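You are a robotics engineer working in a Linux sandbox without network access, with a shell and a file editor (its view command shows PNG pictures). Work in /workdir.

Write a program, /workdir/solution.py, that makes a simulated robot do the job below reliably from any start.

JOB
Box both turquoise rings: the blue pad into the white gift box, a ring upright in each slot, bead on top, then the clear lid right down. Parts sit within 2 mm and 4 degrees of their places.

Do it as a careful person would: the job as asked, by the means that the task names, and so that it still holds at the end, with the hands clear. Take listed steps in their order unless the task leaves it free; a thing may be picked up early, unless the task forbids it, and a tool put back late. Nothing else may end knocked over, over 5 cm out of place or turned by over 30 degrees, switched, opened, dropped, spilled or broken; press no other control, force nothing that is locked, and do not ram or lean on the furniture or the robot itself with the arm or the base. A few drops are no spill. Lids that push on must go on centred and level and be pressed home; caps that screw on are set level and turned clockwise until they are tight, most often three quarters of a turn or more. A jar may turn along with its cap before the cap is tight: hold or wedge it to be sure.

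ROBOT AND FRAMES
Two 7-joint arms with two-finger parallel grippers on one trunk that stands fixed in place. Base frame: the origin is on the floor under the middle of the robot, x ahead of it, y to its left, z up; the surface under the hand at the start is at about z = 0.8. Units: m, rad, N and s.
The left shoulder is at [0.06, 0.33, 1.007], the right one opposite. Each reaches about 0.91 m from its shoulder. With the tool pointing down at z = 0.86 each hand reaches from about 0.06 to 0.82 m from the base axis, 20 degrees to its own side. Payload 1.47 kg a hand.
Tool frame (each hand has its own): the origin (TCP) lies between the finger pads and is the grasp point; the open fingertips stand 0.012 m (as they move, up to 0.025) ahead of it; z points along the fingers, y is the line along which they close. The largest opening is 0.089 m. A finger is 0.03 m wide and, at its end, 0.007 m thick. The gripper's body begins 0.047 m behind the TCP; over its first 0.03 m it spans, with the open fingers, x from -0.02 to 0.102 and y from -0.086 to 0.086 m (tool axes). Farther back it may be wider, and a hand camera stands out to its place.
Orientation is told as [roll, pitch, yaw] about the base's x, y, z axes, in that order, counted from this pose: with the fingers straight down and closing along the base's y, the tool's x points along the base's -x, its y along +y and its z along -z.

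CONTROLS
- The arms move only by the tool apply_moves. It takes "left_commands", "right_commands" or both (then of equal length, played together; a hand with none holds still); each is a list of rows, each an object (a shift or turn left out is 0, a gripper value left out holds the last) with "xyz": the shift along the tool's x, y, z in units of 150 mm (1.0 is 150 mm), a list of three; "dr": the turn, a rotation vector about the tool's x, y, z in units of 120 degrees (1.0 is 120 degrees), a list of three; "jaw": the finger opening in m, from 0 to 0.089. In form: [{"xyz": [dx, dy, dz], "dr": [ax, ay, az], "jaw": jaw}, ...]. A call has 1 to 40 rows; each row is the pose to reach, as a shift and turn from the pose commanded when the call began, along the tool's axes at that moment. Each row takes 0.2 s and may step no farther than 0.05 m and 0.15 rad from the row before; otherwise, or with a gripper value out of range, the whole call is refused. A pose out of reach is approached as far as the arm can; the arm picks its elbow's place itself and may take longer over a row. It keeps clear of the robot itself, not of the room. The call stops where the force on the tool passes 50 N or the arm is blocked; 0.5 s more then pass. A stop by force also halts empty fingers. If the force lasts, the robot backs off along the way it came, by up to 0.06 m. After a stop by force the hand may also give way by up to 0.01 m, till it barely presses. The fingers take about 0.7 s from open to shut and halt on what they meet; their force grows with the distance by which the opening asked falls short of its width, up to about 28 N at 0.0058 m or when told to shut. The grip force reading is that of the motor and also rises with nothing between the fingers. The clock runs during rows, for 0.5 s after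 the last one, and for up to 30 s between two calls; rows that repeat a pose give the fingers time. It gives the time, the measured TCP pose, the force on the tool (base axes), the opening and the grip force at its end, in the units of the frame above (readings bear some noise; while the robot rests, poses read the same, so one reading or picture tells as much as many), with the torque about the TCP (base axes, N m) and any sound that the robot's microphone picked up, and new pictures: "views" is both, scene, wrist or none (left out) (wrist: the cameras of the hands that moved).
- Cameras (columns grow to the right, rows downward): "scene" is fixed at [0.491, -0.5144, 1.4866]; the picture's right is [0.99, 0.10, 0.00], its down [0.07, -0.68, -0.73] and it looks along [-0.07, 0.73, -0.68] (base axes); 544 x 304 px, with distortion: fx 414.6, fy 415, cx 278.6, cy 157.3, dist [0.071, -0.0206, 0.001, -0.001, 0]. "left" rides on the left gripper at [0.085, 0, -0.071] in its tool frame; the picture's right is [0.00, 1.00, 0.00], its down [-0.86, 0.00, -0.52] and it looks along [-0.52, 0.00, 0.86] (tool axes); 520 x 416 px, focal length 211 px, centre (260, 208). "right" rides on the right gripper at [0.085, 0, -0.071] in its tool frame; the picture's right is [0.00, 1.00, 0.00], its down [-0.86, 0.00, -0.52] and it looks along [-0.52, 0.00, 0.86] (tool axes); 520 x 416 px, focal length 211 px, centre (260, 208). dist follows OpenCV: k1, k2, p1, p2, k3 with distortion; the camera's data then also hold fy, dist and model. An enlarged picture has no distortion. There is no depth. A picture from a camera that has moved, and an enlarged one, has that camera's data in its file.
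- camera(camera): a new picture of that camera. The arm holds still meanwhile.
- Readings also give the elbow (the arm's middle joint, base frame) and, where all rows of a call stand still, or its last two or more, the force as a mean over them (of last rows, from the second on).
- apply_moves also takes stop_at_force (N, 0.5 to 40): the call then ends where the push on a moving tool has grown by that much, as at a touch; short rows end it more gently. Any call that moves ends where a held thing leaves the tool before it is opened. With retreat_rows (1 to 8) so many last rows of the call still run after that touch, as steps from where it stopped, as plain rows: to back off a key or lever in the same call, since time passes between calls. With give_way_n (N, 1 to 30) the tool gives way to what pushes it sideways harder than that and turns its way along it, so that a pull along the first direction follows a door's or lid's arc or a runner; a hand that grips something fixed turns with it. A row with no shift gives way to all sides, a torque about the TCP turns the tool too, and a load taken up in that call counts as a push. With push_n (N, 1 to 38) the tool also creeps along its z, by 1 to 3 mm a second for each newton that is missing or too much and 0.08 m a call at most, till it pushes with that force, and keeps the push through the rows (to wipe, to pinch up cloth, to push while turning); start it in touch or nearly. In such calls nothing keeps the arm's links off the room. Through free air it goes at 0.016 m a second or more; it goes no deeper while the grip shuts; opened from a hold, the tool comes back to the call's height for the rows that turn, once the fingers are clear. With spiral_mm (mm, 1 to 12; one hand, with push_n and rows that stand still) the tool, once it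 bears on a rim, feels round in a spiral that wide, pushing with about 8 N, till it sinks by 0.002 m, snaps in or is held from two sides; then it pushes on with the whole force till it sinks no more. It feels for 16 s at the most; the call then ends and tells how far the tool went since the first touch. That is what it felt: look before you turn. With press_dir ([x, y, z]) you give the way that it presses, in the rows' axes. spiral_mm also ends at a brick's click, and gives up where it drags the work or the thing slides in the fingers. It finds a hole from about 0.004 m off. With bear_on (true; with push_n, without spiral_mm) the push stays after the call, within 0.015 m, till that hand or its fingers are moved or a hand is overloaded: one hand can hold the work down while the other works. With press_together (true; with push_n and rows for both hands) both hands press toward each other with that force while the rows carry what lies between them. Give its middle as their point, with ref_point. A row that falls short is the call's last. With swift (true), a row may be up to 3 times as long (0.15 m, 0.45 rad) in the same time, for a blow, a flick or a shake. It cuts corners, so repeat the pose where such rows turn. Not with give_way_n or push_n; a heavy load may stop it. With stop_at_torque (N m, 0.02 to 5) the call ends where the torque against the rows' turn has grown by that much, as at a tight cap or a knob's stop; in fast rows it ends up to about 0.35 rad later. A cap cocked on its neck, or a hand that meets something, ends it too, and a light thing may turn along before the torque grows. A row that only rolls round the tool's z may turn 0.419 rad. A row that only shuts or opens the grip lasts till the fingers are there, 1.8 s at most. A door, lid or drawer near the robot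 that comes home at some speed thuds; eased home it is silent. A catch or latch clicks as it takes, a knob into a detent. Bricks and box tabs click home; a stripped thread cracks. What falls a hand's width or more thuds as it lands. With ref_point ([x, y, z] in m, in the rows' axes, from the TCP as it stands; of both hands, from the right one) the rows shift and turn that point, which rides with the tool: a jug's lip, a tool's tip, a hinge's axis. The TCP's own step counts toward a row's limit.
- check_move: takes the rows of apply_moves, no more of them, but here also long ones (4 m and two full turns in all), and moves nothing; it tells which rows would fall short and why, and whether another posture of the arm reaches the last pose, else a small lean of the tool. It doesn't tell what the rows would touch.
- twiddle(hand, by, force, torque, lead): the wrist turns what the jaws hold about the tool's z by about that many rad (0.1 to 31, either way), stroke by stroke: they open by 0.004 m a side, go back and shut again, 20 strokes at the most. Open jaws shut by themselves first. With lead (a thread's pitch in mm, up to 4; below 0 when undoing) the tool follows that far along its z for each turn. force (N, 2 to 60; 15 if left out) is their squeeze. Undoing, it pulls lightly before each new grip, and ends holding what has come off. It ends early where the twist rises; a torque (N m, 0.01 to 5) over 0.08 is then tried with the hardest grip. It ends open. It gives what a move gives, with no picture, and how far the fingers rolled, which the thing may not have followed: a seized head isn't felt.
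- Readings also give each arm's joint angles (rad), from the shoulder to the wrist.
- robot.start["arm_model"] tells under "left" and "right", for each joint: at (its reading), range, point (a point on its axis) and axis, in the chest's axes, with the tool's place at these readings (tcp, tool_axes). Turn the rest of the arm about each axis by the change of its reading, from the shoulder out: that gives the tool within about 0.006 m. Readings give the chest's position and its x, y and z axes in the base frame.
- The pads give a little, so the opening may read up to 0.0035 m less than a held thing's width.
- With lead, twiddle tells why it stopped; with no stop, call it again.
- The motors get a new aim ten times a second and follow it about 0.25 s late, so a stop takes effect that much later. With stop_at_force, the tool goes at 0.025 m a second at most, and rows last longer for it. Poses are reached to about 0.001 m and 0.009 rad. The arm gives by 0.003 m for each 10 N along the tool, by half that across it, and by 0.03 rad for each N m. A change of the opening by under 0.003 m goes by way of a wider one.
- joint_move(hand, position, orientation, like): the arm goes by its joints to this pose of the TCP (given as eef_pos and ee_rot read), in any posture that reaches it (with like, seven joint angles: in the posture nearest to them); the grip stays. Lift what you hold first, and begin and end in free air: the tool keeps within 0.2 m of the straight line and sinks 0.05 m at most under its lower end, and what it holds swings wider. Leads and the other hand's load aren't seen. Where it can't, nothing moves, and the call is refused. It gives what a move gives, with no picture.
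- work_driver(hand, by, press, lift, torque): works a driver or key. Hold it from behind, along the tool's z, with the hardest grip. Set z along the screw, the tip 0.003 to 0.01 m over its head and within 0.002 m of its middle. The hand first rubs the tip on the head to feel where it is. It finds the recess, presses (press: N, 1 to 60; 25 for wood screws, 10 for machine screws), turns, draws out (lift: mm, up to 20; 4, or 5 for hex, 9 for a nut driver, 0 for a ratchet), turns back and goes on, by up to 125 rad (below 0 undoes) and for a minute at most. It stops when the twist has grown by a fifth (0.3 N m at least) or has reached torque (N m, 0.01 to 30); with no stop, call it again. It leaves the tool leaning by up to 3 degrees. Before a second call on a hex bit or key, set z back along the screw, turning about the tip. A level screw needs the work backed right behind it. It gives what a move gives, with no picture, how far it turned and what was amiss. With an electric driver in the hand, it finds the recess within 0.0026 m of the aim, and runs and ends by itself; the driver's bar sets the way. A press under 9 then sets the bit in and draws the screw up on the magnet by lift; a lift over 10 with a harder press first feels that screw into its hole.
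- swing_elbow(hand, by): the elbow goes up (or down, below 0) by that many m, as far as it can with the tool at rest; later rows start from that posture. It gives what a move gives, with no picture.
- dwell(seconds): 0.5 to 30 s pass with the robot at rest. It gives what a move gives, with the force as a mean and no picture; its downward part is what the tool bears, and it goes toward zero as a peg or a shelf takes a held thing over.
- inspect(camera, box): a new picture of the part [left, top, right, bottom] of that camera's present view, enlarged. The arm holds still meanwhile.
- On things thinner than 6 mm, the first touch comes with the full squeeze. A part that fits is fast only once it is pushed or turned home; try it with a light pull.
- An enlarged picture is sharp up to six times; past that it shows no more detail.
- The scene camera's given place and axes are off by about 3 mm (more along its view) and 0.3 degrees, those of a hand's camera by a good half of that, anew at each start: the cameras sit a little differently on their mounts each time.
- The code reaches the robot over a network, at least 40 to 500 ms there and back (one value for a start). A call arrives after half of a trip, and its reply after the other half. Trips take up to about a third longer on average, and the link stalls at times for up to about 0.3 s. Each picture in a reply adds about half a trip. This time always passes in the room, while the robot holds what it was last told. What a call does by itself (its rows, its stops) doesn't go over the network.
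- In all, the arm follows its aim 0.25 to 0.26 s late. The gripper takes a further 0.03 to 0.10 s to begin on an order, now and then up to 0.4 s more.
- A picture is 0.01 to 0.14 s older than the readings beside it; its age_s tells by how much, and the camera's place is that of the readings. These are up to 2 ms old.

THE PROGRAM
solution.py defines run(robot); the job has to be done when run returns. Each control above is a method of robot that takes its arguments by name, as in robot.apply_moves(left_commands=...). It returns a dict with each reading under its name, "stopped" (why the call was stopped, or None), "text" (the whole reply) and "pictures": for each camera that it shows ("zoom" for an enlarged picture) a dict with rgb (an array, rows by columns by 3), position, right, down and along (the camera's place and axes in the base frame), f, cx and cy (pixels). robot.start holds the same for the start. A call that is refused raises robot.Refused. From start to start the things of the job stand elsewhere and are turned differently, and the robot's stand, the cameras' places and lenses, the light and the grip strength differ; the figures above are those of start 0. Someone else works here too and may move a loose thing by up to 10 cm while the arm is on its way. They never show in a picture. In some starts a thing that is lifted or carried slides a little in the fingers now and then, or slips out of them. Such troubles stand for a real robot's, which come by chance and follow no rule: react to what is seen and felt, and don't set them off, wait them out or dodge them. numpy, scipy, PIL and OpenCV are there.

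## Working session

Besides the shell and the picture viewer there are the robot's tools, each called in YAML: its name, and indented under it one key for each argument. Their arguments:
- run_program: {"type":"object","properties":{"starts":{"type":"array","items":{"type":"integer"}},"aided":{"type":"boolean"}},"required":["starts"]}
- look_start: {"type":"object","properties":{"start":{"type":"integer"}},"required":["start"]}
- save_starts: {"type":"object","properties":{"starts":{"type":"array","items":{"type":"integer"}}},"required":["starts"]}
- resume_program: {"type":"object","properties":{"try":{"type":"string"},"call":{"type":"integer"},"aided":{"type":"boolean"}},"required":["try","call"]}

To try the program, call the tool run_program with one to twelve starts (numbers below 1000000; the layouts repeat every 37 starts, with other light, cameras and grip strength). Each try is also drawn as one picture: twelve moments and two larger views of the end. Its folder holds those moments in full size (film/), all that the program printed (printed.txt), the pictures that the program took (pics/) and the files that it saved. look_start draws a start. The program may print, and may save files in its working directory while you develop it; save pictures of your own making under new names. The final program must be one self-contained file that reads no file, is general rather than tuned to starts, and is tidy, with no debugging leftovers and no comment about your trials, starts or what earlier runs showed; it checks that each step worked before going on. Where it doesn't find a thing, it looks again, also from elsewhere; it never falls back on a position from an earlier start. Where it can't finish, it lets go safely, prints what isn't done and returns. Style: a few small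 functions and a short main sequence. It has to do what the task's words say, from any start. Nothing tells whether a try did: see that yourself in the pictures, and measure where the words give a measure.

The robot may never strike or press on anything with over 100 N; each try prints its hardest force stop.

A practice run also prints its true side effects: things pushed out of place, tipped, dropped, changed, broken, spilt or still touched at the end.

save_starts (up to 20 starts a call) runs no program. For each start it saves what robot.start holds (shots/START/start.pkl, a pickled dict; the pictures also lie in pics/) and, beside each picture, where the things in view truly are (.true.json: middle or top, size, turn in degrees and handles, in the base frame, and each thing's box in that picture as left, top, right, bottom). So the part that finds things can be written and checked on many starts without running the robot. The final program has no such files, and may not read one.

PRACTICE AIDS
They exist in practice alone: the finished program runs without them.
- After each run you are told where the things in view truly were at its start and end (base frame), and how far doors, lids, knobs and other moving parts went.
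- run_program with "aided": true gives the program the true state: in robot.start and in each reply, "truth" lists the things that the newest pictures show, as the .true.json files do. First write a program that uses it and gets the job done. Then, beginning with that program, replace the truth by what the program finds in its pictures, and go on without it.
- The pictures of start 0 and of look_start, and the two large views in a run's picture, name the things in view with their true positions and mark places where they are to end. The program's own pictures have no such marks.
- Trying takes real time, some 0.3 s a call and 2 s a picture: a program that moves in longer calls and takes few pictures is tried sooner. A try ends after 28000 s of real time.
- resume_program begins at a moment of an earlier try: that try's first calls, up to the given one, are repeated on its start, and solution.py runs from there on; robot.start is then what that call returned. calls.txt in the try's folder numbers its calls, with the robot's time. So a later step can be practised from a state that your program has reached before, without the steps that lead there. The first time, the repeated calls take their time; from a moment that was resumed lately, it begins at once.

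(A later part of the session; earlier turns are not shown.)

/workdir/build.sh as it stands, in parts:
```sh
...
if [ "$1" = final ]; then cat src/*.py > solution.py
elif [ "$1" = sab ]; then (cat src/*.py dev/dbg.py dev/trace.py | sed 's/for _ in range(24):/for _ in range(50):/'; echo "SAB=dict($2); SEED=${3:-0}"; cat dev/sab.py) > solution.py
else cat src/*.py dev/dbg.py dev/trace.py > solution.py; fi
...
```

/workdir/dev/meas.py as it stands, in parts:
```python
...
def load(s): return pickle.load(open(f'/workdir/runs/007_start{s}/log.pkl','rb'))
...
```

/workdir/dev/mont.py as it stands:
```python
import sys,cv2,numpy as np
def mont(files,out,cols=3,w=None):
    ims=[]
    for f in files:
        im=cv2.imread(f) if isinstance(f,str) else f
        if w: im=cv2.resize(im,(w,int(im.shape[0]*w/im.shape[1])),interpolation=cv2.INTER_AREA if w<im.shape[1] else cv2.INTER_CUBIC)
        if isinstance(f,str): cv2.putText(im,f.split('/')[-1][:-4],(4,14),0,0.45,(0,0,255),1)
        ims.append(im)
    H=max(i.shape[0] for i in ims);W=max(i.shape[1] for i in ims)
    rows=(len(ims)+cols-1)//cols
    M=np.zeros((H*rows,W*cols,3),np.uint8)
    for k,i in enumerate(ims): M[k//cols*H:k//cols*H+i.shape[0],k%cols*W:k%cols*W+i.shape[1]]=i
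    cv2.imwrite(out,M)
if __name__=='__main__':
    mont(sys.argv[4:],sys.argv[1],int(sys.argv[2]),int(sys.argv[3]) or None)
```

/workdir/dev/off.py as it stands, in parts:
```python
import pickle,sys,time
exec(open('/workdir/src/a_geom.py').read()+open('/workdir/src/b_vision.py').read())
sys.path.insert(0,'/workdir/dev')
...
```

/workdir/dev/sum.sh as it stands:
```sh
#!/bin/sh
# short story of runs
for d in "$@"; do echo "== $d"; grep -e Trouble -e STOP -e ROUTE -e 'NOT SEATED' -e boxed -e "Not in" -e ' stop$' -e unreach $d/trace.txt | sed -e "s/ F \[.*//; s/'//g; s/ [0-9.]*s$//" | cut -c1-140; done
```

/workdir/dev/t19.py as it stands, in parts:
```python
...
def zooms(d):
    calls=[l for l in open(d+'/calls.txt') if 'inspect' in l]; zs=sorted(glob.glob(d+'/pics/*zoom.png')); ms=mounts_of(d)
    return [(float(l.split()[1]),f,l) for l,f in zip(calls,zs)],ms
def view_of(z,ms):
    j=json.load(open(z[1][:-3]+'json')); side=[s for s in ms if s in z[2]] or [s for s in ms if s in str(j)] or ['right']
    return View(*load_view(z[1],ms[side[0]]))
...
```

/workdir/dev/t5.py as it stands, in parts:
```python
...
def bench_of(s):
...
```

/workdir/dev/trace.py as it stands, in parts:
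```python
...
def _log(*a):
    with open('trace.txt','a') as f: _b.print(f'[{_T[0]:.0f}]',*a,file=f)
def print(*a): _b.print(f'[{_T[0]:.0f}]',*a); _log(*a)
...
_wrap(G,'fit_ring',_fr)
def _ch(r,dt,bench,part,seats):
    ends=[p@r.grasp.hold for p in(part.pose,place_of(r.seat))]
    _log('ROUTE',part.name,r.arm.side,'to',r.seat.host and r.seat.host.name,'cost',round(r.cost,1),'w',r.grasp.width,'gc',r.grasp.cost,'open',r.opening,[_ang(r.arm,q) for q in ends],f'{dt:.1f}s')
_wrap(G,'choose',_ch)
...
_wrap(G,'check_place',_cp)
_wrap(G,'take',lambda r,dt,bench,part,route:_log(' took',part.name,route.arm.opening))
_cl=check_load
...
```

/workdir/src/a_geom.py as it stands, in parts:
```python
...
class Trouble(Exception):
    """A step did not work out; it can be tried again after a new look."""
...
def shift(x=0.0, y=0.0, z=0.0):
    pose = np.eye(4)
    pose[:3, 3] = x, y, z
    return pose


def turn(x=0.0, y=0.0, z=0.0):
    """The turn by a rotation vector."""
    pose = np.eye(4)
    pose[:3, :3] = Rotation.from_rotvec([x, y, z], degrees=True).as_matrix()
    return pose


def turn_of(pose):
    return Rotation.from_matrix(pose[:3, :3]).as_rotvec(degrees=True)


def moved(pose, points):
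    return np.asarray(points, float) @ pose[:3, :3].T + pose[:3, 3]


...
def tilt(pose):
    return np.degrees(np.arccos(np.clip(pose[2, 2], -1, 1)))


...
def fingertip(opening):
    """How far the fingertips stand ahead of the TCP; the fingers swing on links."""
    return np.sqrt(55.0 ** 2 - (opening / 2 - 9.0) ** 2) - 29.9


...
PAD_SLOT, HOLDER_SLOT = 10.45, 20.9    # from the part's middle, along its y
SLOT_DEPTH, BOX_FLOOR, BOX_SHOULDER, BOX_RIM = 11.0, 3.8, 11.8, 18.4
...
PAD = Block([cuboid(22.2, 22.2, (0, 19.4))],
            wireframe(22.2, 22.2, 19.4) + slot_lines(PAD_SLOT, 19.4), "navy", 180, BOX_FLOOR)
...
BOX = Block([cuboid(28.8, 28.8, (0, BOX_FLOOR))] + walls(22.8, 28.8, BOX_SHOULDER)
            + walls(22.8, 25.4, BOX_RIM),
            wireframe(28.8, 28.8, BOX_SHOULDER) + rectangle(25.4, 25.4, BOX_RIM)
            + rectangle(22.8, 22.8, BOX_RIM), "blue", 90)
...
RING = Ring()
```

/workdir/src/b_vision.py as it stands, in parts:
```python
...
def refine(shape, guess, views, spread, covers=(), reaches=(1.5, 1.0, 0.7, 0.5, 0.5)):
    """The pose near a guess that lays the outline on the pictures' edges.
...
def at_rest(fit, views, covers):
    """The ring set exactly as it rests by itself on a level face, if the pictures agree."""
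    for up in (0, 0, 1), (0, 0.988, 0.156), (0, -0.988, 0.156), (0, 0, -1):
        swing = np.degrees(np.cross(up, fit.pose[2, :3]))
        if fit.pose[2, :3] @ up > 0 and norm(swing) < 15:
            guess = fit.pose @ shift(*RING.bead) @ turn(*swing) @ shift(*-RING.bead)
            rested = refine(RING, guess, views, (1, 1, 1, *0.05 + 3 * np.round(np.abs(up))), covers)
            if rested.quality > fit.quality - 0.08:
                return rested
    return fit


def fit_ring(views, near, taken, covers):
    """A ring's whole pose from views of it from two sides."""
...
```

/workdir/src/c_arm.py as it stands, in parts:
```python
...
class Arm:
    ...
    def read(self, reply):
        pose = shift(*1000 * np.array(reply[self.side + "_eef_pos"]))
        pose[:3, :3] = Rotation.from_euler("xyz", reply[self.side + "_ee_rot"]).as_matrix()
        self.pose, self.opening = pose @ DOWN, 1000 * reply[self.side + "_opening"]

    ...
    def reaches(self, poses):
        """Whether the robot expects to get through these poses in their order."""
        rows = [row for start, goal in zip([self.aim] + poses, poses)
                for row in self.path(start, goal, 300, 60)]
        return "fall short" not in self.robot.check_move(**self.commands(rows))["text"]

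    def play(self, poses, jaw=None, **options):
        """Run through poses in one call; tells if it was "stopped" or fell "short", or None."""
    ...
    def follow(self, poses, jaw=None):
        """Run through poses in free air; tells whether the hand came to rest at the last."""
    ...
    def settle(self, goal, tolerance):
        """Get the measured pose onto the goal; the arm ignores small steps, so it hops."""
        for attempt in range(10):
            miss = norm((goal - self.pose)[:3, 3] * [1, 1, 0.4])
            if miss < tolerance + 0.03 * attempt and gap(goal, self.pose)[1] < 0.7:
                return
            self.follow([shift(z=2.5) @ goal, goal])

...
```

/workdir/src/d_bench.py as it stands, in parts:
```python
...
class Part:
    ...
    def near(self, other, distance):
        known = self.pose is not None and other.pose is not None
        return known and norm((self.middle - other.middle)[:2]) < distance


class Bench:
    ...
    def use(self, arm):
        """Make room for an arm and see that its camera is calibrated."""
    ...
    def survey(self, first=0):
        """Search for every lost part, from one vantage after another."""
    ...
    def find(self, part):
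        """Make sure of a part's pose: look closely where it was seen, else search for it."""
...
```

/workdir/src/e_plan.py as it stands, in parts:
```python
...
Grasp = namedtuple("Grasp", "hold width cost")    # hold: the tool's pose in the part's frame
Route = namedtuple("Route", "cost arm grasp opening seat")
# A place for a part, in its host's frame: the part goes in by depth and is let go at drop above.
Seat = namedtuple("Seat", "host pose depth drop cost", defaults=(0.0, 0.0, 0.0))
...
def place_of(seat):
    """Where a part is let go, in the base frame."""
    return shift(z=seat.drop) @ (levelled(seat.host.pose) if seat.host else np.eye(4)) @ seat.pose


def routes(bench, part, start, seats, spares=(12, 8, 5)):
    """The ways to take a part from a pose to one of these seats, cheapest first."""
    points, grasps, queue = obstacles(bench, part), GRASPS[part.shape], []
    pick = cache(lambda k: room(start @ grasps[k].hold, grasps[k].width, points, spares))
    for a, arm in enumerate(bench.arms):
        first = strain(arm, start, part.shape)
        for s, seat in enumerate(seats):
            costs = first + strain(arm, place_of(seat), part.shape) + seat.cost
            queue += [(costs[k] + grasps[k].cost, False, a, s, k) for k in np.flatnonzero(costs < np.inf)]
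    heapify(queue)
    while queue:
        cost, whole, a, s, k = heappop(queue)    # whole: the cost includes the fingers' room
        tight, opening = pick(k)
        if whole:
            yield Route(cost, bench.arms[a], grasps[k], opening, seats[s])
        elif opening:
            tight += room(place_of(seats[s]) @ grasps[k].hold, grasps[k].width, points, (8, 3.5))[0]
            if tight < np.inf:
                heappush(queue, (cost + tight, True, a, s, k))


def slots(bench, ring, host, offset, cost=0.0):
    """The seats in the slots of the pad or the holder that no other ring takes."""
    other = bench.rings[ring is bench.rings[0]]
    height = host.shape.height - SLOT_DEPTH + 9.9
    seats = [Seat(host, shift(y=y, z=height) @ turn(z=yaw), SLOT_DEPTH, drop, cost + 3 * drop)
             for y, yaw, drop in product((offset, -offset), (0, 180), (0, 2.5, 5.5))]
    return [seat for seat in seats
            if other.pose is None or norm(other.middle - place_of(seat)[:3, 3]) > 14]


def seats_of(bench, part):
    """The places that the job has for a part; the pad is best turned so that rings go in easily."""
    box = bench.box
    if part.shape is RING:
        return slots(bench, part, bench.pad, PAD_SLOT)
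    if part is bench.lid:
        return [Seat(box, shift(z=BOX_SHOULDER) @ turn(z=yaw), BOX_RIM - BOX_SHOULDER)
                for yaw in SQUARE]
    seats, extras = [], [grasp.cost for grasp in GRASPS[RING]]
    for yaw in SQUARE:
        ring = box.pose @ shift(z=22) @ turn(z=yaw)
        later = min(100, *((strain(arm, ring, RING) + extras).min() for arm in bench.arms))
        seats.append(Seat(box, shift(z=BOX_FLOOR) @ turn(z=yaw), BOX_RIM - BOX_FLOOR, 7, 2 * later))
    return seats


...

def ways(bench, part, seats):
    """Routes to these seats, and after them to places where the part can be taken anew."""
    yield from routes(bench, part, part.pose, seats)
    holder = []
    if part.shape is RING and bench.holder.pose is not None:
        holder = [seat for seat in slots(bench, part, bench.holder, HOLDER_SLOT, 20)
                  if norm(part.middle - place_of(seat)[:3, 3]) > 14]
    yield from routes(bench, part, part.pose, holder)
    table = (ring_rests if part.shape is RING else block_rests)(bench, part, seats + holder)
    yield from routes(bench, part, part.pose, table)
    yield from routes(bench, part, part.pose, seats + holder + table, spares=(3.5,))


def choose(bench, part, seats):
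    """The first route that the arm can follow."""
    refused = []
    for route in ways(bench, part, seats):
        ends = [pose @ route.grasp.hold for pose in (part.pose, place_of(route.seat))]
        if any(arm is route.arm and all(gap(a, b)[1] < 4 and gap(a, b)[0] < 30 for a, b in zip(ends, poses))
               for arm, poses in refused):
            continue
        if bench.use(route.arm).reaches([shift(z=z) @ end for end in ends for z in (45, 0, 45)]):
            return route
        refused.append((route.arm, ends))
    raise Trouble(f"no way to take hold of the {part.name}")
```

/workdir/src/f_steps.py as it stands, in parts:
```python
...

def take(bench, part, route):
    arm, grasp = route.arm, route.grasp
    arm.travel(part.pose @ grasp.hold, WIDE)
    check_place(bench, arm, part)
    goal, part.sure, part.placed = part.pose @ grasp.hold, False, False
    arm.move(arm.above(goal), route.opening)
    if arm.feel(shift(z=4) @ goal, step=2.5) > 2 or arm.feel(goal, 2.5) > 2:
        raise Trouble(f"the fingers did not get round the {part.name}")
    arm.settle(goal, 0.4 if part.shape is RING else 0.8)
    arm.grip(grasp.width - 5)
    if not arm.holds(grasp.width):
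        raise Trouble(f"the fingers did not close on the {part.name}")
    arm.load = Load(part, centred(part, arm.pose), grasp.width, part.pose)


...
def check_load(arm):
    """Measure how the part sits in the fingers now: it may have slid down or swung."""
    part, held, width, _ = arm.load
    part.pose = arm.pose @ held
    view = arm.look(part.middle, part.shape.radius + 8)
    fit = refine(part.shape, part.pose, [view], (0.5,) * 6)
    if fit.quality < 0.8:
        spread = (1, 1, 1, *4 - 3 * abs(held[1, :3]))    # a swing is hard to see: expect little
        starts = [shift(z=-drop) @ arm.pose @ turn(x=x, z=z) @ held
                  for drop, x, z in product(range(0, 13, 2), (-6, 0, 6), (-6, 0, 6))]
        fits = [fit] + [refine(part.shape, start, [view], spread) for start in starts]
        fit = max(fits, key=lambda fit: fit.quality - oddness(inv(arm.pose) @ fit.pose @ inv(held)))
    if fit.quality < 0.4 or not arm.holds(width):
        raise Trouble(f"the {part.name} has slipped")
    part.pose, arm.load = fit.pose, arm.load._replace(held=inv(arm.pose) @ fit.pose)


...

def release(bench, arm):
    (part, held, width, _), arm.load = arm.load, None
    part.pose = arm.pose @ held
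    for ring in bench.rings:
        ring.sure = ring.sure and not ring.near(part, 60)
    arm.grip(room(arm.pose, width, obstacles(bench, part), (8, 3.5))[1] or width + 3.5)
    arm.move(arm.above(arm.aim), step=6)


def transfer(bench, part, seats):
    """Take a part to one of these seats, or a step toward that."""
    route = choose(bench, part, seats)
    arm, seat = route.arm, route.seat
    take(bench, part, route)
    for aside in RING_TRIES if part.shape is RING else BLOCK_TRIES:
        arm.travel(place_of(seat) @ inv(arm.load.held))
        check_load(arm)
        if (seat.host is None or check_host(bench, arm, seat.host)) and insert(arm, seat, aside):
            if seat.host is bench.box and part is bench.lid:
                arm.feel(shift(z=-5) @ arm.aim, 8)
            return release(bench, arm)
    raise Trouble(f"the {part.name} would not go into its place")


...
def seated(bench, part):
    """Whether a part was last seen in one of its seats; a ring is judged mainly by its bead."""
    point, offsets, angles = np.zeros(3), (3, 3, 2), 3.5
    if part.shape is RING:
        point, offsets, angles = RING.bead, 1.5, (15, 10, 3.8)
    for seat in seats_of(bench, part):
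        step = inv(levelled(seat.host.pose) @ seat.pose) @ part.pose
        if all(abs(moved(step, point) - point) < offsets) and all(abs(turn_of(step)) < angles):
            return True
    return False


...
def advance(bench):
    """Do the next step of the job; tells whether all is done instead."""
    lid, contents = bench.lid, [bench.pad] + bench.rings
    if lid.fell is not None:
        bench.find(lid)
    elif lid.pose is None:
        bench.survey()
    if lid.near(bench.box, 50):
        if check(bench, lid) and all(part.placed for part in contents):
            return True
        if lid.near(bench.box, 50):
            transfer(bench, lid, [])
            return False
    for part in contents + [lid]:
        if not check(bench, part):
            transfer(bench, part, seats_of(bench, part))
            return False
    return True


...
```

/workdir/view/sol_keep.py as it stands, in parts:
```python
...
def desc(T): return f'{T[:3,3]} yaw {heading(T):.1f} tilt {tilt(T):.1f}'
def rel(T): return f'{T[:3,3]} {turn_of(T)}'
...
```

```bash
cd /workdir; sh dev/sum.sh runs/024_start3 | sed -n '/sabotage lid 1/,$p' | grep -v 'Trouble: sab' | cut -c1-125; sed -n '/sabotage lid 1/,/ROUTE/p;/sabotage lid 0/,/ROUTE/p' runs/024_start3/trace.txt | grep -e 'fit lid' | cut -c1-110; grep 'STOP sab' runs/024_*/trace.txt | sed 's/.*start//; s/trace.txt//' | cut -c1-170
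```

```text
[566] NOT SEATED lid [ 1.35 20.85  6.48] [-38.02   5.82 -13.64]
[566] ROUTE lid right to None cost 208.4 w 58 gc 0.0 open 66 [(tw54 ln38 st383), (tw94 ln0 st543)]
[615]    feel [ 0.11 -0.01  2.15]
[667] ROUTE lid right to box cost 0.5 w 58 gc 0.0 open 66 [(tw94 ln0 st542), (tw126 ln0 st487)]
[699] STOP sabotage lid 13 [560.26 -98.9  847.16] [(clear lid, [0.569, -0.079, 0.831], -173.0, 37)]
[768] NOT SEATED lid [-2.23 17.34  6.98] [-39.57  -5.38  18.86]
[768] ROUTE lid right to None cost 208.4 w 58 gc 0.0 open 66 [(tw110 ln23 st551), (tw119 ln15 st585)]
[811]    feel [0.21 0.23 2.39]
[852] NOT SEATED second ring [ 9.95  0.54 -4.52] [10.27 53.69  9.16]
[852] ROUTE second ring right to None cost 53.6 w 11 gc 6.0 open 14.5 [(tw121 ln13 st557), (tw92 ln50 st527)]
[938] ROUTE second ring right to ring holder cost 85.4 w 15 gc 23 open 23 [(tw182 ln51 st330), (tw32 ln30 st319)]
[1009] ROUTE second ring right to pad cost 16.7 w 11 gc 0.0 open 19 [(tw120 ln0 st437), (tw125 ln0 st495)]
[1056]    feel [0.29 0.31 2.46]
[1069] NOT SEATED second ring [0.14 0.21 0.28] [17.53  5.69  5.63]
[1069] ROUTE second ring right to pad cost 24.8 w 15 gc 19 open 23 [(tw29 ln9 st544), (tw36 ln9 st461)]
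[1114]    feel [-0.39  0.49 12.45]
[1116]    feel [-0.09  0.09 11.45]
[1146]    feel [1.06 0.59 9.7 ]
[1148]    feel [0.06 0.59 8.1 ]
[1153] Trouble: the second ring has slipped
[1176]    feel [ 0.87 -0.88  3.97]
[1216] NOT SEATED first ring [11.06 -0.91 -4.34] [ 3.31 54.18  0.82]
[1216] Trouble: no way to take hold of the first ring
[1309] NOT SEATED first ring [10.7  -0.91 -4.49] [ 1.04 54.13 -1.41]
[1309]   unreachable right [(tw132 ln4 st499), (tw92 ln50 st523)]
[1309] ROUTE first ring right to None cost 44.8 w 11 gc 0.0 open 14.5 [(tw132 ln4 st499), (tw123 ln50 st418)]
[1346]    feel [0.82 0.24 3.06]
[1346] Trouble: the fingers did not get round the first ring
[1384] NOT SEATED first ring [10.72 -0.98 -4.58] [ 1.29 50.74 -2.26]
[1384] ROUTE first ring right to None cost 51.7 w 11 gc 0.0 open 14.5 [(tw132 ln0 st488), (tw92 ln50 st525)]
[1420]    feel [-0.01  0.87  3.43]
[1420] Trouble: the fingers did not get round the first ring
[1478] NOT SEATED first ring [10.65 -0.47 -4.66] [ 9.39 53.07  7.99]
[1478] Trouble: no way to take hold of the first ring
[1556] NOT SEATED first ring [10.93 -0.61 -4.84] [-2.58 45.94  8.48]
[1556] ROUTE first ring right to pad cost 47.7 w 11 gc 3.0 open 14.5 [(tw121 ln1 st496), (tw127 ln45 st382)]
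[1616]    feel [ 0.07 -0.63 12.58]
[1618]    feel [-0.13  0.57 12.08]
[1642]    feel [ 1.57 -0.19  9.84]
[1644]    feel [ 0.57 -0.59  9.04]
[1662]    feel [ 0.36  0.94 10.65]
[1664]    feel [ 0.26  0.84 10.45]
[1686]    feel [ 0.52 -0.24  7.71]
[1688]    feel [ 0.42 -0.74  6.91]
[1712]    feel [0.75 0.34 9.45]
[1713]    feel [0.35 0.24 9.15]
[1734]    feel [-0.28 -0.65  7.08]
[1736]    feel [0.52 0.85 6.28]
[1750] NOT SEATED first ring [ 1.05  0.18 -7.48] [81.    2.56  3.03]
[1750] Trouble: no way to take hold of the first ring
[1803] NOT SEATED pad [ 3.26 -0.63 -0.04] [-0.2  -0.27  0.26]
[1803] ROUTE pad right to box cost 27.8 w 45 gc 25.0 open 57 [(tw37 ln0 st479), (tw37 ln0 st480)]
[1877] NOT SEATED second ring [ 2.26 -0.32  0.23] [3.3  7.28 6.09]
[1877] ROUTE second ring right to pad cost 17.7 w 11 gc 3.0 open 19 [(tw120 ln7 st525), (tw126 ln0 st490)]
[1931]    feel [0.14 0.29 1.85]
[1967] NOT SEATED first ring [ 0.13  0.13 -8.07] [83.66 -0.03  0.08]
[1967] Trouble: no way to take hold of the first ring
[1987] Not in place: first ring, lid
[471]   fit lid [350.03 122.38 811.99] yaw -0.3 tilt 1.6 q 0.56 1 c0.58 0.8s ov50
[471]   fit lid [ 513.72 -312.53  812.06] yaw 18.1 tilt 0.1 q 0.12 1 c0.19 1.5s ov51
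[471]   fit lid [346.98 -86.6  812.37] yaw 16.0 tilt 0.1 q 0.41 1 c0.41 1.2s ov52
[471]   fit lid [ 414.31 -231.22  812.39] yaw -0.2 tilt 0.5 q 0.19 1 c0.34 1.5s ov53
[471]   fit lid [541.96 -99.63 811.71] yaw 63.9 tilt 2.3 q 0.52 1 c0.41 1.4s ov54
[471]   fit lid [349.6   19.24 811.95] yaw -0.3 tilt 0.6 q 0.35 1 c0.45 1.1s ov55
[471]   fit lid [566.75 -97.31 800.05] yaw 76.6 tilt 0.2 q 0.33 1 c0.35 1.1s ov56
[495]   fit lid [349.32 -60.52 876.95] yaw 121.9 tilt 102.4 q 0.29 2 c0.29 5.1s ov57
[506]   fit lid [351.78 -66.53 865.62] yaw 103.6 tilt 102.4 q 0.24 2 c0.24 5.2s ov58
[524]   fit lid [531.46 -96.42 846.52] yaw 34.6 tilt 100.1 q 0.29 2 c0.34 4.9s ov59
[535]   fit lid [506.55 -84.57 831.99] yaw 68.4 tilt 74.7 q 0.36 2 c0.35 5.4s ov60
[552]   fit lid [ 548.63 -100.95  818.57] yaw 62.6 tilt 38.4 q 0.76 2 c0.78 4.8s ov61
[709]   fit lid [581.23 -81.55 799.52] yaw 38.4 tilt 1.5 q 0.39 1 c0.53 1.4s ov75
[709]   fit lid [581.23 -81.55 799.52] yaw 38.4 tilt 1.5 q 0.39 1 c0.53 1.4s ov75
[709]   fit lid [349.77 123.53 811.85] yaw -0.2 tilt 0.2 q 0.51 1 c0.53 0.7s ov76
[709]   fit lid [349.77 123.53 811.85] yaw -0.2 tilt 0.2 q 0.51 1 c0.53 0.7s ov76
[709]   fit lid [ 411.96 -236.98  800.42] yaw -0.2 tilt 0.1 q 0.18 1 c0.36 1.5s ov77
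[709]   fit lid [ 411.96 -236.98  800.42] yaw -0.2 tilt 0.1 q 0.18 1 c0.36 1.5s ov77
[709]   fit lid [347.46  -4.26 800.15] yaw -0.3 tilt 1.3 q 0.35 1 c0.43 1.2s ov78
[709]   fit lid [347.46  -4.26 800.15] yaw -0.3 tilt 1.3 q 0.35 1 c0.43 1.2s ov78
[709]   fit lid [ 522.18 -307.22  800.43] yaw 14.0 tilt 0.6 q 0.17 1 c0.29 1.2s ov79
[709]   fit lid [ 522.18 -307.22  800.43] yaw 14.0 tilt 0.6 q 0.17 1 c0.29 1.2s ov79
[709]   fit lid [ 778.23 -180.11  799.93] yaw 1.1 tilt 0.7 q 0.36 1 c0.31 1.1s ov80
[709]   fit lid [ 778.23 -180.11  799.93] yaw 1.1 tilt 0.7 q 0.36 1 c0.31 1.1s ov80
[709]   fit lid [571.13 -91.8  812.19] yaw 54.9 tilt 0.3 q 0.17 1 c0.38 1.1s ov81
[709]   fit lid [571.13 -91.8  812.19] yaw 54.9 tilt 0.3 q 0.17 1 c0.38 1.1s ov81
[732]   fit lid [569.55 -90.1  819.08] yaw 6.7 tilt 39.7 q 0.69 2 c0.56 4.4s ov82
[732]   fit lid [569.55 -90.1  819.08] yaw 6.7 tilt 39.7 q 0.69 2 c0.56 4.4s ov82
[742]   fit lid [569.88 -54.34 832.08] yaw 1.8 tilt 80.7 q 0.42 2 c0.44 4.9s ov83
[742]   fit lid [569.88 -54.34 832.08] yaw 1.8 tilt 80.7 q 0.42 2 c0.44 4.9s ov83
12/:[124] STOP sabotage pad 41 [678.32 -81.46 844.05] [('slotted p', [0.737, -0.083, 0.81], -163.0, 180)]
12/:[603] STOP sabotage lid 30 [ 635.44 -137.37  846.41] [('clear lid', [0.65, -0.129, 0.834], 16.0, 18)]
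12/:[806] STOP sabotage lid 50 [ 613.14 -144.89  845.26] [('clear lid', [0.609, -0.139, 0.828], 50.0, 26)]
14/:[130] STOP sabotage pad 44 [ 635.66 -105.18  852.08] [('slotted p', [0.684, -0.171, 0.81], -47.0, 180)]
14/:[788] STOP sabotage lid 41 [625.61 -72.7  846.77] [('clear lid', [0.636, -0.064, 0.833], 136.0, 26)]
14/:[996] STOP sabotage lid 20 [659.77 -91.   844.72] [('clear lid', [0.65, -0.095, 0.831], 35.0, 37)]
15/:[270] STOP sabotage pad 48 [513.42  71.1  845.25] [('slotted p', [0.548, 0.117, 0.811], -152.0, 179)]
15/:[728] STOP sabotage lid 48 [582.39   8.83 846.26] [('clear lid', [0.575, 0.033, 0.83], 179.0, 27)]
15/:[921] STOP sabotage lid 54 [527.27 -20.48 847.51] [('clear lid', [0.536, -0.026, 0.838], 94.0, 35)]
3/:[169] STOP sabotage pad 17 [552.04 -97.61 845.76] [('slotted p', [0.554, -0.094, 0.829], 73.0, 0)]
3/:[461] STOP sabotage lid 45 [529.88 -79.24 844.99] [('clear lid', [0.537, -0.095, 0.833], -114.0, 48)]
3/:[699] STOP sabotage lid 13 [560.26 -98.9  847.16] [('clear lid', [0.569, -0.079, 0.831], -173.0, 37)]
```

```bash
cd /workdir && sed -n '/^\[1009\] ROUTE/,/^\[1216\]/p;/^\[1556\] ROUTE/,/^\[1750\] NOT/p' runs/024_start3/trace.txt | grep -e 'in hand' -e took -e 'fit pad' -e stop -e 'fit ring' | cut -c1-120
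```

```text
[1028]  took second ring 11.0
[1036]   in hand [-0.03  0.09 -0.07] [ 0.04 -0.03  0.03] q 0.89 open 11.0
[1036]   fit pad [ 565.24 -107.94  803.5 ] yaw 77.6 tilt 0.7 q 0.96 1 c0.74 0.9s ov105
[1056]    feel [0.29 0.31 2.46] F [0.2 0.5 0.1] stop
[1069]   fit pad [ 564.98 -107.43  803.98] yaw 76.7 tilt 0.6 q 0.82 2 c0.72 2.5s ov106
[1069]   fit ring [ 570.96 -110.18  823.22] yaw 83.1 tilt 18.4 [ 574.97 -109.64  835.36] q 0.84 1.7s
[1094]  took second ring 15.0
[1100]   in hand [0.22 0.02 0.02] [ 0.   -1.41  0.76] q 0.42 open 15.0
[1100]   fit pad [ 564.49 -107.51  804.49] yaw 76.8 tilt 0.2 q 0.79 1 c0.72 1.7s ov111
[1114]    feel [-0.39  0.49 12.45] F [-0.1  0.3  0.2] stop
[1116]    feel [-0.09  0.09 11.45] F [-0.6  1.   1.3] stop
[1121]   in hand [-0.24 -0.35  0.63] [0.   1.89 0.63] q 0.55 open 15.0
[1121]   fit pad [ 563.07 -107.85  806.25] yaw 76.7 tilt 2.8 q 0.83 1 c0.58 1.8s ov113
[1146]    feel [1.06 0.59 9.7 ] F [-0.6 -0.7  0.9] stop
[1148]    feel [0.06 0.59 8.1 ] F [-0.2 -1.  -1. ] stop
[1153]   in hand [0. 0. 0.] [-0.  0.  0.] q 0.37 open 15.0
[1176]    feel [ 0.87 -0.88  3.97] F [-0.2 -0.1  0.3] stop
[1203]   fit pad [ 567.41 -108.58  804.08] yaw 74.9 tilt 0.2 q 0.88 2 c0.78 2.7s ov117
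[1216]   fit pad [ 567.11 -108.57  804.16] yaw 74.8 tilt 0.5 q 0.88 2 c0.76 3.1s ov118
[1593]  took first ring 10.9
[1599]   in hand [ 0.14 -0.07 -0.01] [-0.05 -0.01 -0.03] q 0.69 open 10.9
[1599]   fit pad [ 567.34 -109.66  804.06] yaw 75.6 tilt 0.7 q 1.0 1 c0.67 0.1s ov155
[1616]    feel [ 0.07 -0.63 12.58] F [0.2 0.1 0.3] stop
[1618]    feel [-0.13  0.57 12.08] F [-0.2 -1.   1.9] stop
[1623]   in hand [-0.21  0.4   0.03] [1.42 0.06 1.55] q 0.71 open 11.2
[1623]   fit pad [ 567.1  -109.31  806.04] yaw 76.1 tilt 0.4 q 0.97 1 c0.47 0.1s ov157
[1642]    feel [ 1.57 -0.19  9.84] F [-0.4 -1.   1.1] stop
[1644]    feel [ 0.57 -0.59  9.04] F [0.2 0.7 0.2] stop
[1649]   in hand [-0.14 -0.06  0.01] [ 0.02  0.03 -0.02] q 0.63 open 10.7
[1649]   fit pad [ 566.54 -109.42  805.95] yaw 75.9 tilt 0.6 q 0.95 1 c0.51 0.1s ov159
[1662]    feel [ 0.36  0.94 10.65] F [ 0.1 -0.7  1. ] stop
[1664]    feel [ 0.26  0.84 10.45] F [-0.7 -0.8  1.9] stop
[1669]   in hand [-0.13  0.23  0.02] [ 1.47  0.17 -2.3 ] q 0.61 open 10.7
[1669]   fit pad [ 566.24 -109.36  806.95] yaw 75.9 tilt 0.3 q 1.0 1 c0.41 0.1s ov161
[1686]    feel [ 0.52 -0.24  7.71] F [0.1 0.4 0.6] stop
[1688]    feel [ 0.42 -0.74  6.91] F [-1.  -0.4  1.5] stop
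[1693]   in hand [-0.03  0.01  0.02] [ 0.01  0.04 -0.  ] q 0.55 open 10.7
[1693]   fit pad [ 565.64 -109.69  806.33] yaw 75.8 tilt 0.5 q 0.95 1 c0.60 0.1s ov163
[1712]    feel [0.75 0.34 9.45] F [ 0.2 -0.1  1. ] stop
[1713]    feel [0.35 0.24 9.15] F [-0.7  1.   2. ] stop
[1718]   in hand [-0.04  0.03 -0.  ] [ 0.    0.06 -0.01] q 0.57 open 10.7
[1718]   fit pad [ 565.64 -109.53  806.11] yaw 76.1 tilt 0.6 q 0.91 1 c0.42 0.1s ov165
[1734]    feel [-0.28 -0.65  7.08] F [0.2 0.1 0.2] stop
[1736]    feel [0.52 0.85 6.28] F [-0.4 -1.1  0.3] stop
[1750]   fit pad [ 563.79 -109.06  804.03] yaw 76.2 tilt 0.3 q 0.85 2 c0.74 2.4s ov166
[1750]   fit ring [ 541.26 -103.29  825.65] yaw 79.9 tilt 81.0 [ 553.71 -105.51  827.65] q 0.82 2.1s
```

```bash
cd /workdir && d=runs/024_start3; python3 dev/mont.py view/a.png 4 480 $d/ov10[5789]_*.jpg $d/ov11[0246]_*.jpg $d/ov15[47]_*.jpg $d/ov161_*.jpg $d/ov168_*.jpg
```

```text
(no output)
```

View /workdir/view/a.png

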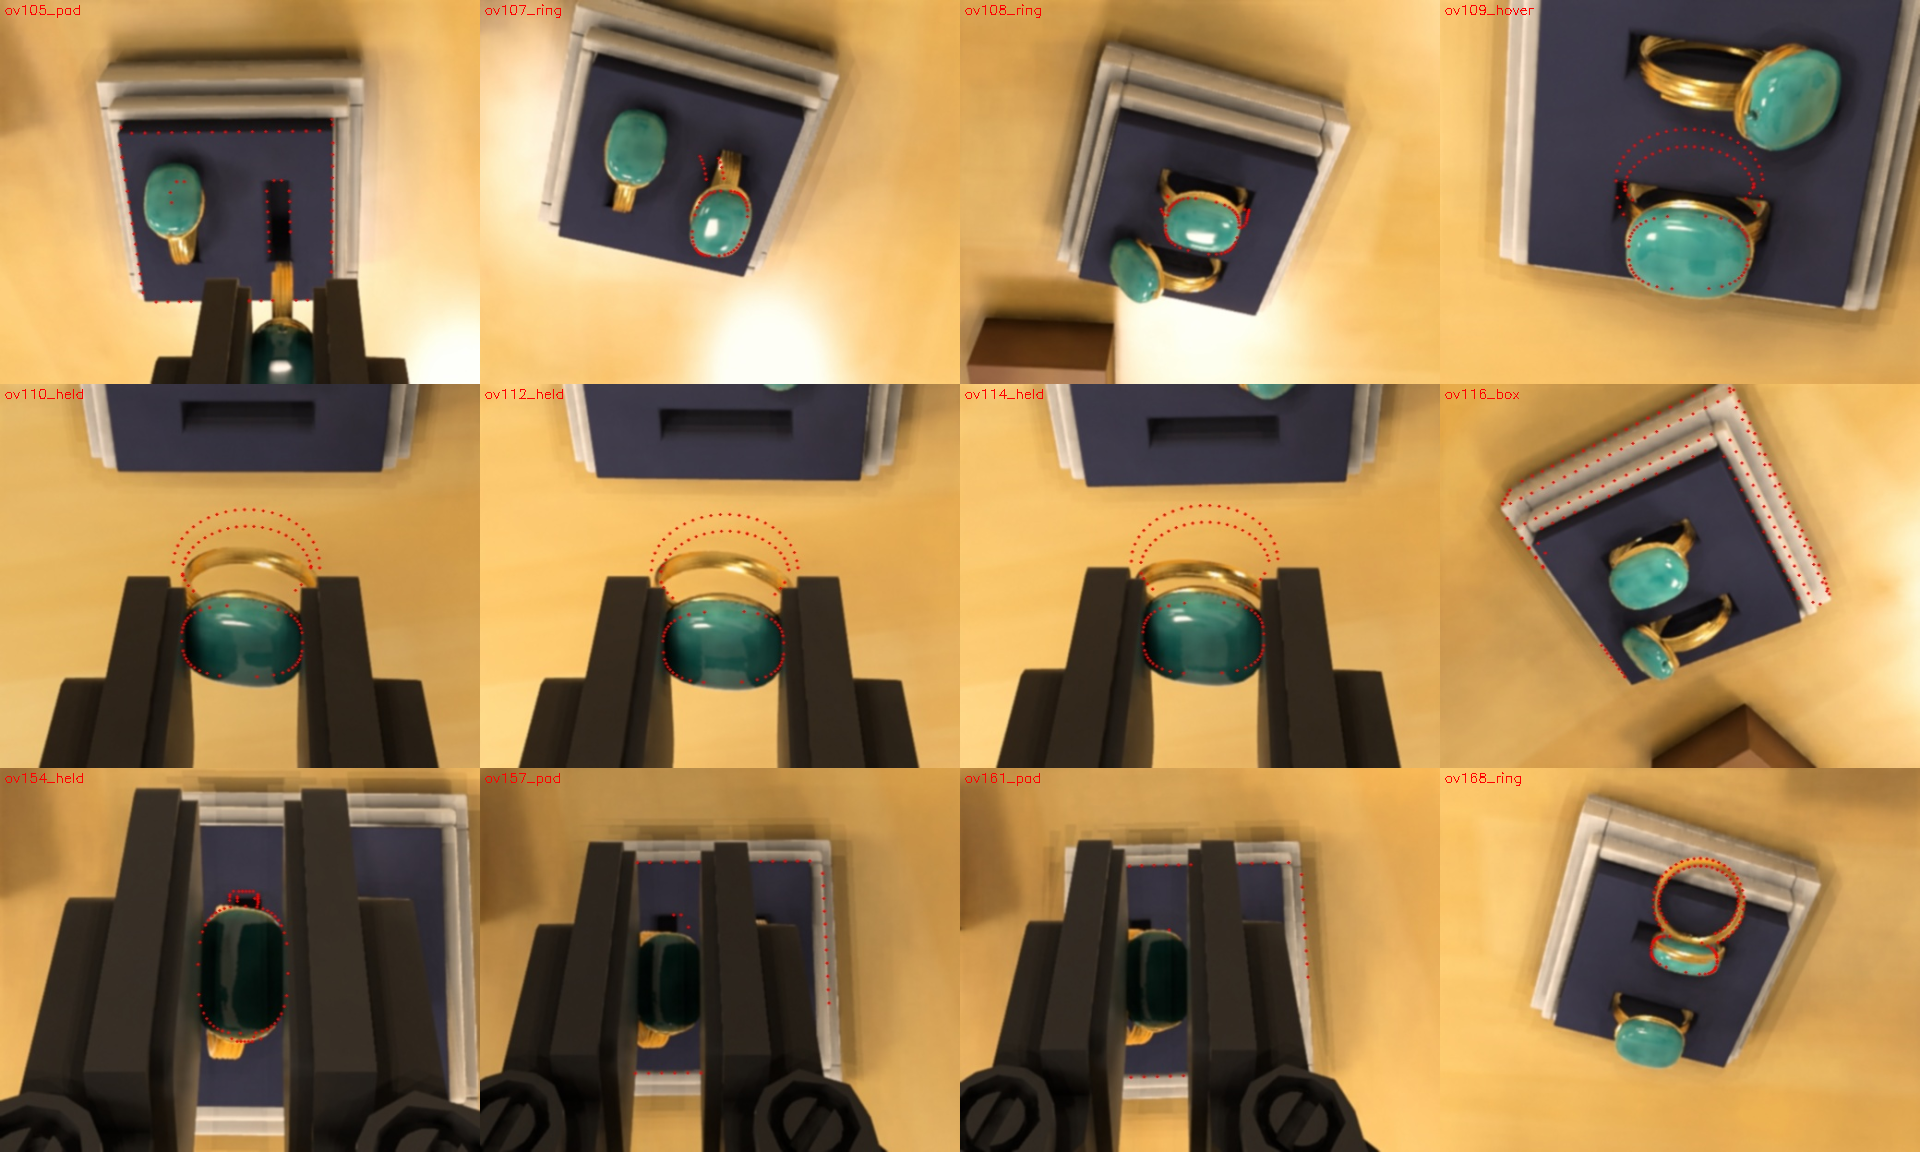

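```bash
cd /workdir && python3 - <<'E'
def sub(f,a,b,n=1):
    s=open(f).read(); assert s.count(a)>=1,(f,a); open(f,'w').write(s.replace(a,b) if n==0 else s.replace(a,b,n))
A,B,C,D,E,F=['src/'+n for n in('a_geom.py','b_vision.py','c_arm.py','d_bench.py','e_plan.py','f_steps.py')]
sub(B,"norm(swing) < 15:","norm(swing) < 25:")
sub(E,'"cost arm grasp opening seat")','"cost part arm grasp opening seat")')
sub(E,"yield Route(cost, bench.arms[a],","yield Route(cost, part, bench.arms[a],")
s=open(E).read()
i=s.index('def slots('); j=s.index('def seats_of(')
s=s[:i]+'''def rolled_in(ring, seat):
    """Whether a ring is in a seat's slot already, but has rolled over in it."""
    step = inv(place_of(seat)) @ ring.pose
    return norm(step[:2, 3]) < 3 and step[2, 3] < 2 and step[1, 1] > 0.95 and tilt(step) > 20


def slots(bench, ring, host, offset):
    """The seats in the slots of the pad or the holder that no other ring takes."""
    other = bench.rings[ring is bench.rings[0]]
    height = host.shape.height - SLOT_DEPTH + 9.9
    seats = [Seat(host, shift(y=y, z=height) @ turn(z=yaw), SLOT_DEPTH, drop, 3 * drop)
             for y, yaw, drop in product((offset, -offset), (0, 180), (0, 2.5, 5.5))]
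    return [seat._replace(cost=seat.cost - 30 * rolled_in(ring, seat)) for seat in seats
            if other.pose is None or norm(other.middle - place_of(seat)[:3, 3]) > 14]


def holder_slots(bench, part):
    """The seats in the holder that a ring can be moved to."""
    if part.shape is not RING or bench.holder.pose is None:
        return []
    return [seat._replace(cost=seat.cost + 20) for seat in slots(bench, part, bench.holder, HOLDER_SLOT)
            if norm(part.middle - place_of(seat)[:3, 3]) > 14 or rolled_in(part, seat)]


'''+s[j:]
i=s.index('def ways(')
s=s[:i]+'''def ways(bench, part, seats):
    """Routes to these seats; then to places where the part can be taken anew; then routes that
    take a boxed ring out of its way; last of all tight ones."""
    holder = holder_slots(bench, part)
    yield from routes(bench, part, part.pose, seats)
    yield from routes(bench, part, part.pose, holder)
    table = (ring_rests if part.shape is RING else block_rests)(bench, part, seats + holder)
    yield from routes(bench, part, part.pose, table)
    for ring in bench.rings:
        if part.shape is RING and ring.placed and ring.near(part, 45):
            yield from routes(bench, ring, ring.pose, holder_slots(bench, ring), (12, 8, 5, 3.5))
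    yield from routes(bench, part, part.pose, seats + holder + table, (3.5,))


def choose(bench, part, seats):
    """The first route that the arm can follow."""
    refused = []
    for route in ways(bench, part, seats):
        ends = [pose @ route.grasp.hold for pose in (route.part.pose, place_of(route.seat))]
        if any(arm is route.arm and (np.array(list(map(gap, ends, poses))) < (30, 4)).all()
               for arm, poses in refused):
            continue
        if bench.use(route.arm).reaches([shift(z=z) @ end for end in ends for z in (45, 0, 45)]):
            return route
        refused.append((route.arm, ends))
    raise Trouble(f"no way to take hold of the {part.name}")
'''
open(E,'w').write(s)
sub(F,'''def take(bench, part, route):
    arm, grasp = route.arm, route.grasp
''','''def take(bench, route):
    part, arm, grasp = route.part, route.arm, route.grasp
''')
sub(F,'''        starts = [shift(z=-drop) @ arm.pose @ turn(x=x, z=z) @ held
                  for drop, x, z in product(range(0, 13, 2), (-6, 0, 6), (-6, 0, 6))]
''','''        starts = [shift(z=-drop) @ arm.pose @ turn(x=x, z=z) @ held
                  for drop, x, z in product(range(0, 13, 2), (-6, 0, 6), (-6, 0, 6))]
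        pinch = shift(z=fingertip(width) - 4)
        starts += [arm.pose @ pinch @ turn(y=y) @ inv(pinch) @ held for y in range(-24, 25, 6)]
''')
sub(F,'''def release(''','''def roll_upright(arm, seat):
    """Turn a ring about its own middle, so that the band stays in the slot."""
    start = arm.pose @ arm.load.held
    step = inv(start) @ shift(z=1) @ place_of(seat)
    poses = [start @ shift(*share * step[:3, 3]) @ turn(*share * turn_of(step)) @ inv(arm.load.held)
             for share in np.linspace(0.05, 1, 20)]
    if not arm.play(poses + poses[-1:], stop_at_force=8):
        arm.settle(poses[-1], 0.4)


def release(''')
sub(F,'''    arm, seat = route.arm, route.seat
    take(bench, part, route)
''','''    part, arm, seat = route.part, route.arm, route.seat
    take(bench, route)
    if part.shape is RING and seat.host and rolled_in(part, seat):
        roll_upright(arm, seat)
        return release(bench, arm)
''')
sub(F,"np.zeros(3), (3, 3, 2), 3.5","np.zeros(3), (6, 6, 2), 3.5")
sub(F,'''    lid, contents = bench.lid, [bench.pad] + bench.rings
    if lid.fell is not None:
        bench.find(lid)
    elif lid.pose is None:
        bench.survey()
''','''    lid = bench.lid
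    if any(part.pose is None for part in bench.parts if part is not bench.holder):
        bench.survey()
    if lid.fell is not None:
        bench.find(lid)
    contents = [bench.pad] + sorted(bench.rings, key=lambda ring: not ring.near(bench.box, 55))
''')
sub('dev/trace.py',"lambda r,dt,bench,part,route:_log(' took',part.name,route.arm.opening))","lambda r,dt,bench,route:_log(' took',route.part.name,route.arm.opening))\n_wrap(G,'roll_upright',lambda r,dt,arm,seat:_log('ROUTE rolled',rel(inv(place_of(seat))@arm.pose@arm.load.held)))")
sub('dev/trace.py',"def _ch(r,dt,bench,part,seats):\n","def _ch(r,dt,bench,part,seats):\n    part=r.part\n")
E
cat > dev/t25.py <<'E'
exec(open('/workdir/dev/t19.py').read().split("\nif __name__")[0])
d='runs/024_start3'; Z,ms=zooms(d)
Z=[z for z in Z if 1058<z[0]<1071]; print([z[0] for z in Z]); V=[view_of(z,ms) for z in Z]
pad=shift(564.98,-107.43,803.98)@turn(z=76.7); cov=[(pad,PAD.solids),(pad@shift(z=-3.8),BOX.solids)]
r=fit_ring(V,np.array([575,-110,826.]),[np.array([555,-105,835.])],cov); print(desc(r.pose),r.quality)
f=refine(RING,pad@shift(y=-10.45,z=18.3),V,(1,1,1,.05,.05,3),cov); print(desc(f.pose),f.quality)
E
python3 dev/t25.py; cat > dev/t26.py <<'E'
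exec(open('/workdir/dev/t5.py').read().split("if __name__")[0])
rng=np.random.default_rng(1)
for kind in('rolled','lying'):
  res=Counter()
  for n in range(37):
    b=bench_of(n)
    if any(p.pose is None for p in b.parts): continue
    seat=min(seats_of(b,b.pad),key=lambda s:s.cost); b.pad.pose=b.box.pose@seat.pose
    A,B=b.rings; sg=rng.choice([-1,1]); B.pose=b.pad.pose@shift(y=-10.45*sg,z=18.3); B.placed=True
    if kind=='rolled': A.pose=b.pad.pose@shift(y=10.45*sg,z=18.3)@turn(y=rng.choice([-53,53]))
    else:
        while 1:
            A.pose=b.pad.pose@shift(*rng.uniform(-16,16,2),19.4+3.5)@turn(z=rng.uniform(0,360))@turn(x=81)
            if min(norm(moved(A.pose,RING.skin)-o,axis=1).min() for o in moved(B.pose,RING.skin))>2 and norm((A.pose-B.pose)[:2,3])>12: break
    s=''; t=time.time()
    for _ in range(6):
        todo=[r for r in sorted(b.rings,key=lambda r:not r.near(b.box,55)) if not r.placed]
        if not todo: break
        try: r=choose(b,todo[0],seats_of(b,todo[0]))
        except Trouble: s+=' FAIL'; break
        p=r.part; e=[q@r.grasp.hold for q in(p.pose,place_of(r.seat))]
        s+=f' {"AB"[p is B]}>{"roll" if r.seat.host and rolled_in(p,r.seat) else r.seat.host.name[:3] if r.seat.host else "tab"}'+'!'*(r.opening-r.grasp.width<4)
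        p.pose=shift(z=-r.seat.drop)@place_of(r.seat); p.placed=seated(b,p)
        if 100<tilt(p.pose)<110: p.pose=shift(z=-5.2)@p.pose@turn(x=-24*np.sign(p.pose[2,1]))
    res[s]+=1
  for k,v in res.most_common(): print(kind,v,k)
E
python3 dev/t26.py
```

```text
[1063.2, 1069.3]
rolled 22  A>roll
rolled 8  B>rin! FAIL
rolled 4  A>rin A>pad
rolled 3  A>pad
lying 10  A>pad
lying 7  B>rin A>pad B>pad
lying 7  A>tab A>rin A>pad
lying 5  A>rin A>pad
lying 4  B>rin A>tab A>pad B>pad
lying 3  B>rin A>tab A>rin A>pad B>pad
lying 1  A>tab A>padTraceback (most recent call last):
  File "/workdir/dev/t25.py", line 5, in <module>
    r=fit_ring(V,np.array([575,-110,826.]),[np.array([555,-105,835.])],cov); print(desc(r.pose),r.quality)
                                                                                   ~~~~^^^^^^^^
  File "<string>", line 9, in desc
TypeError: 'NoneType' object is not subscriptable
```

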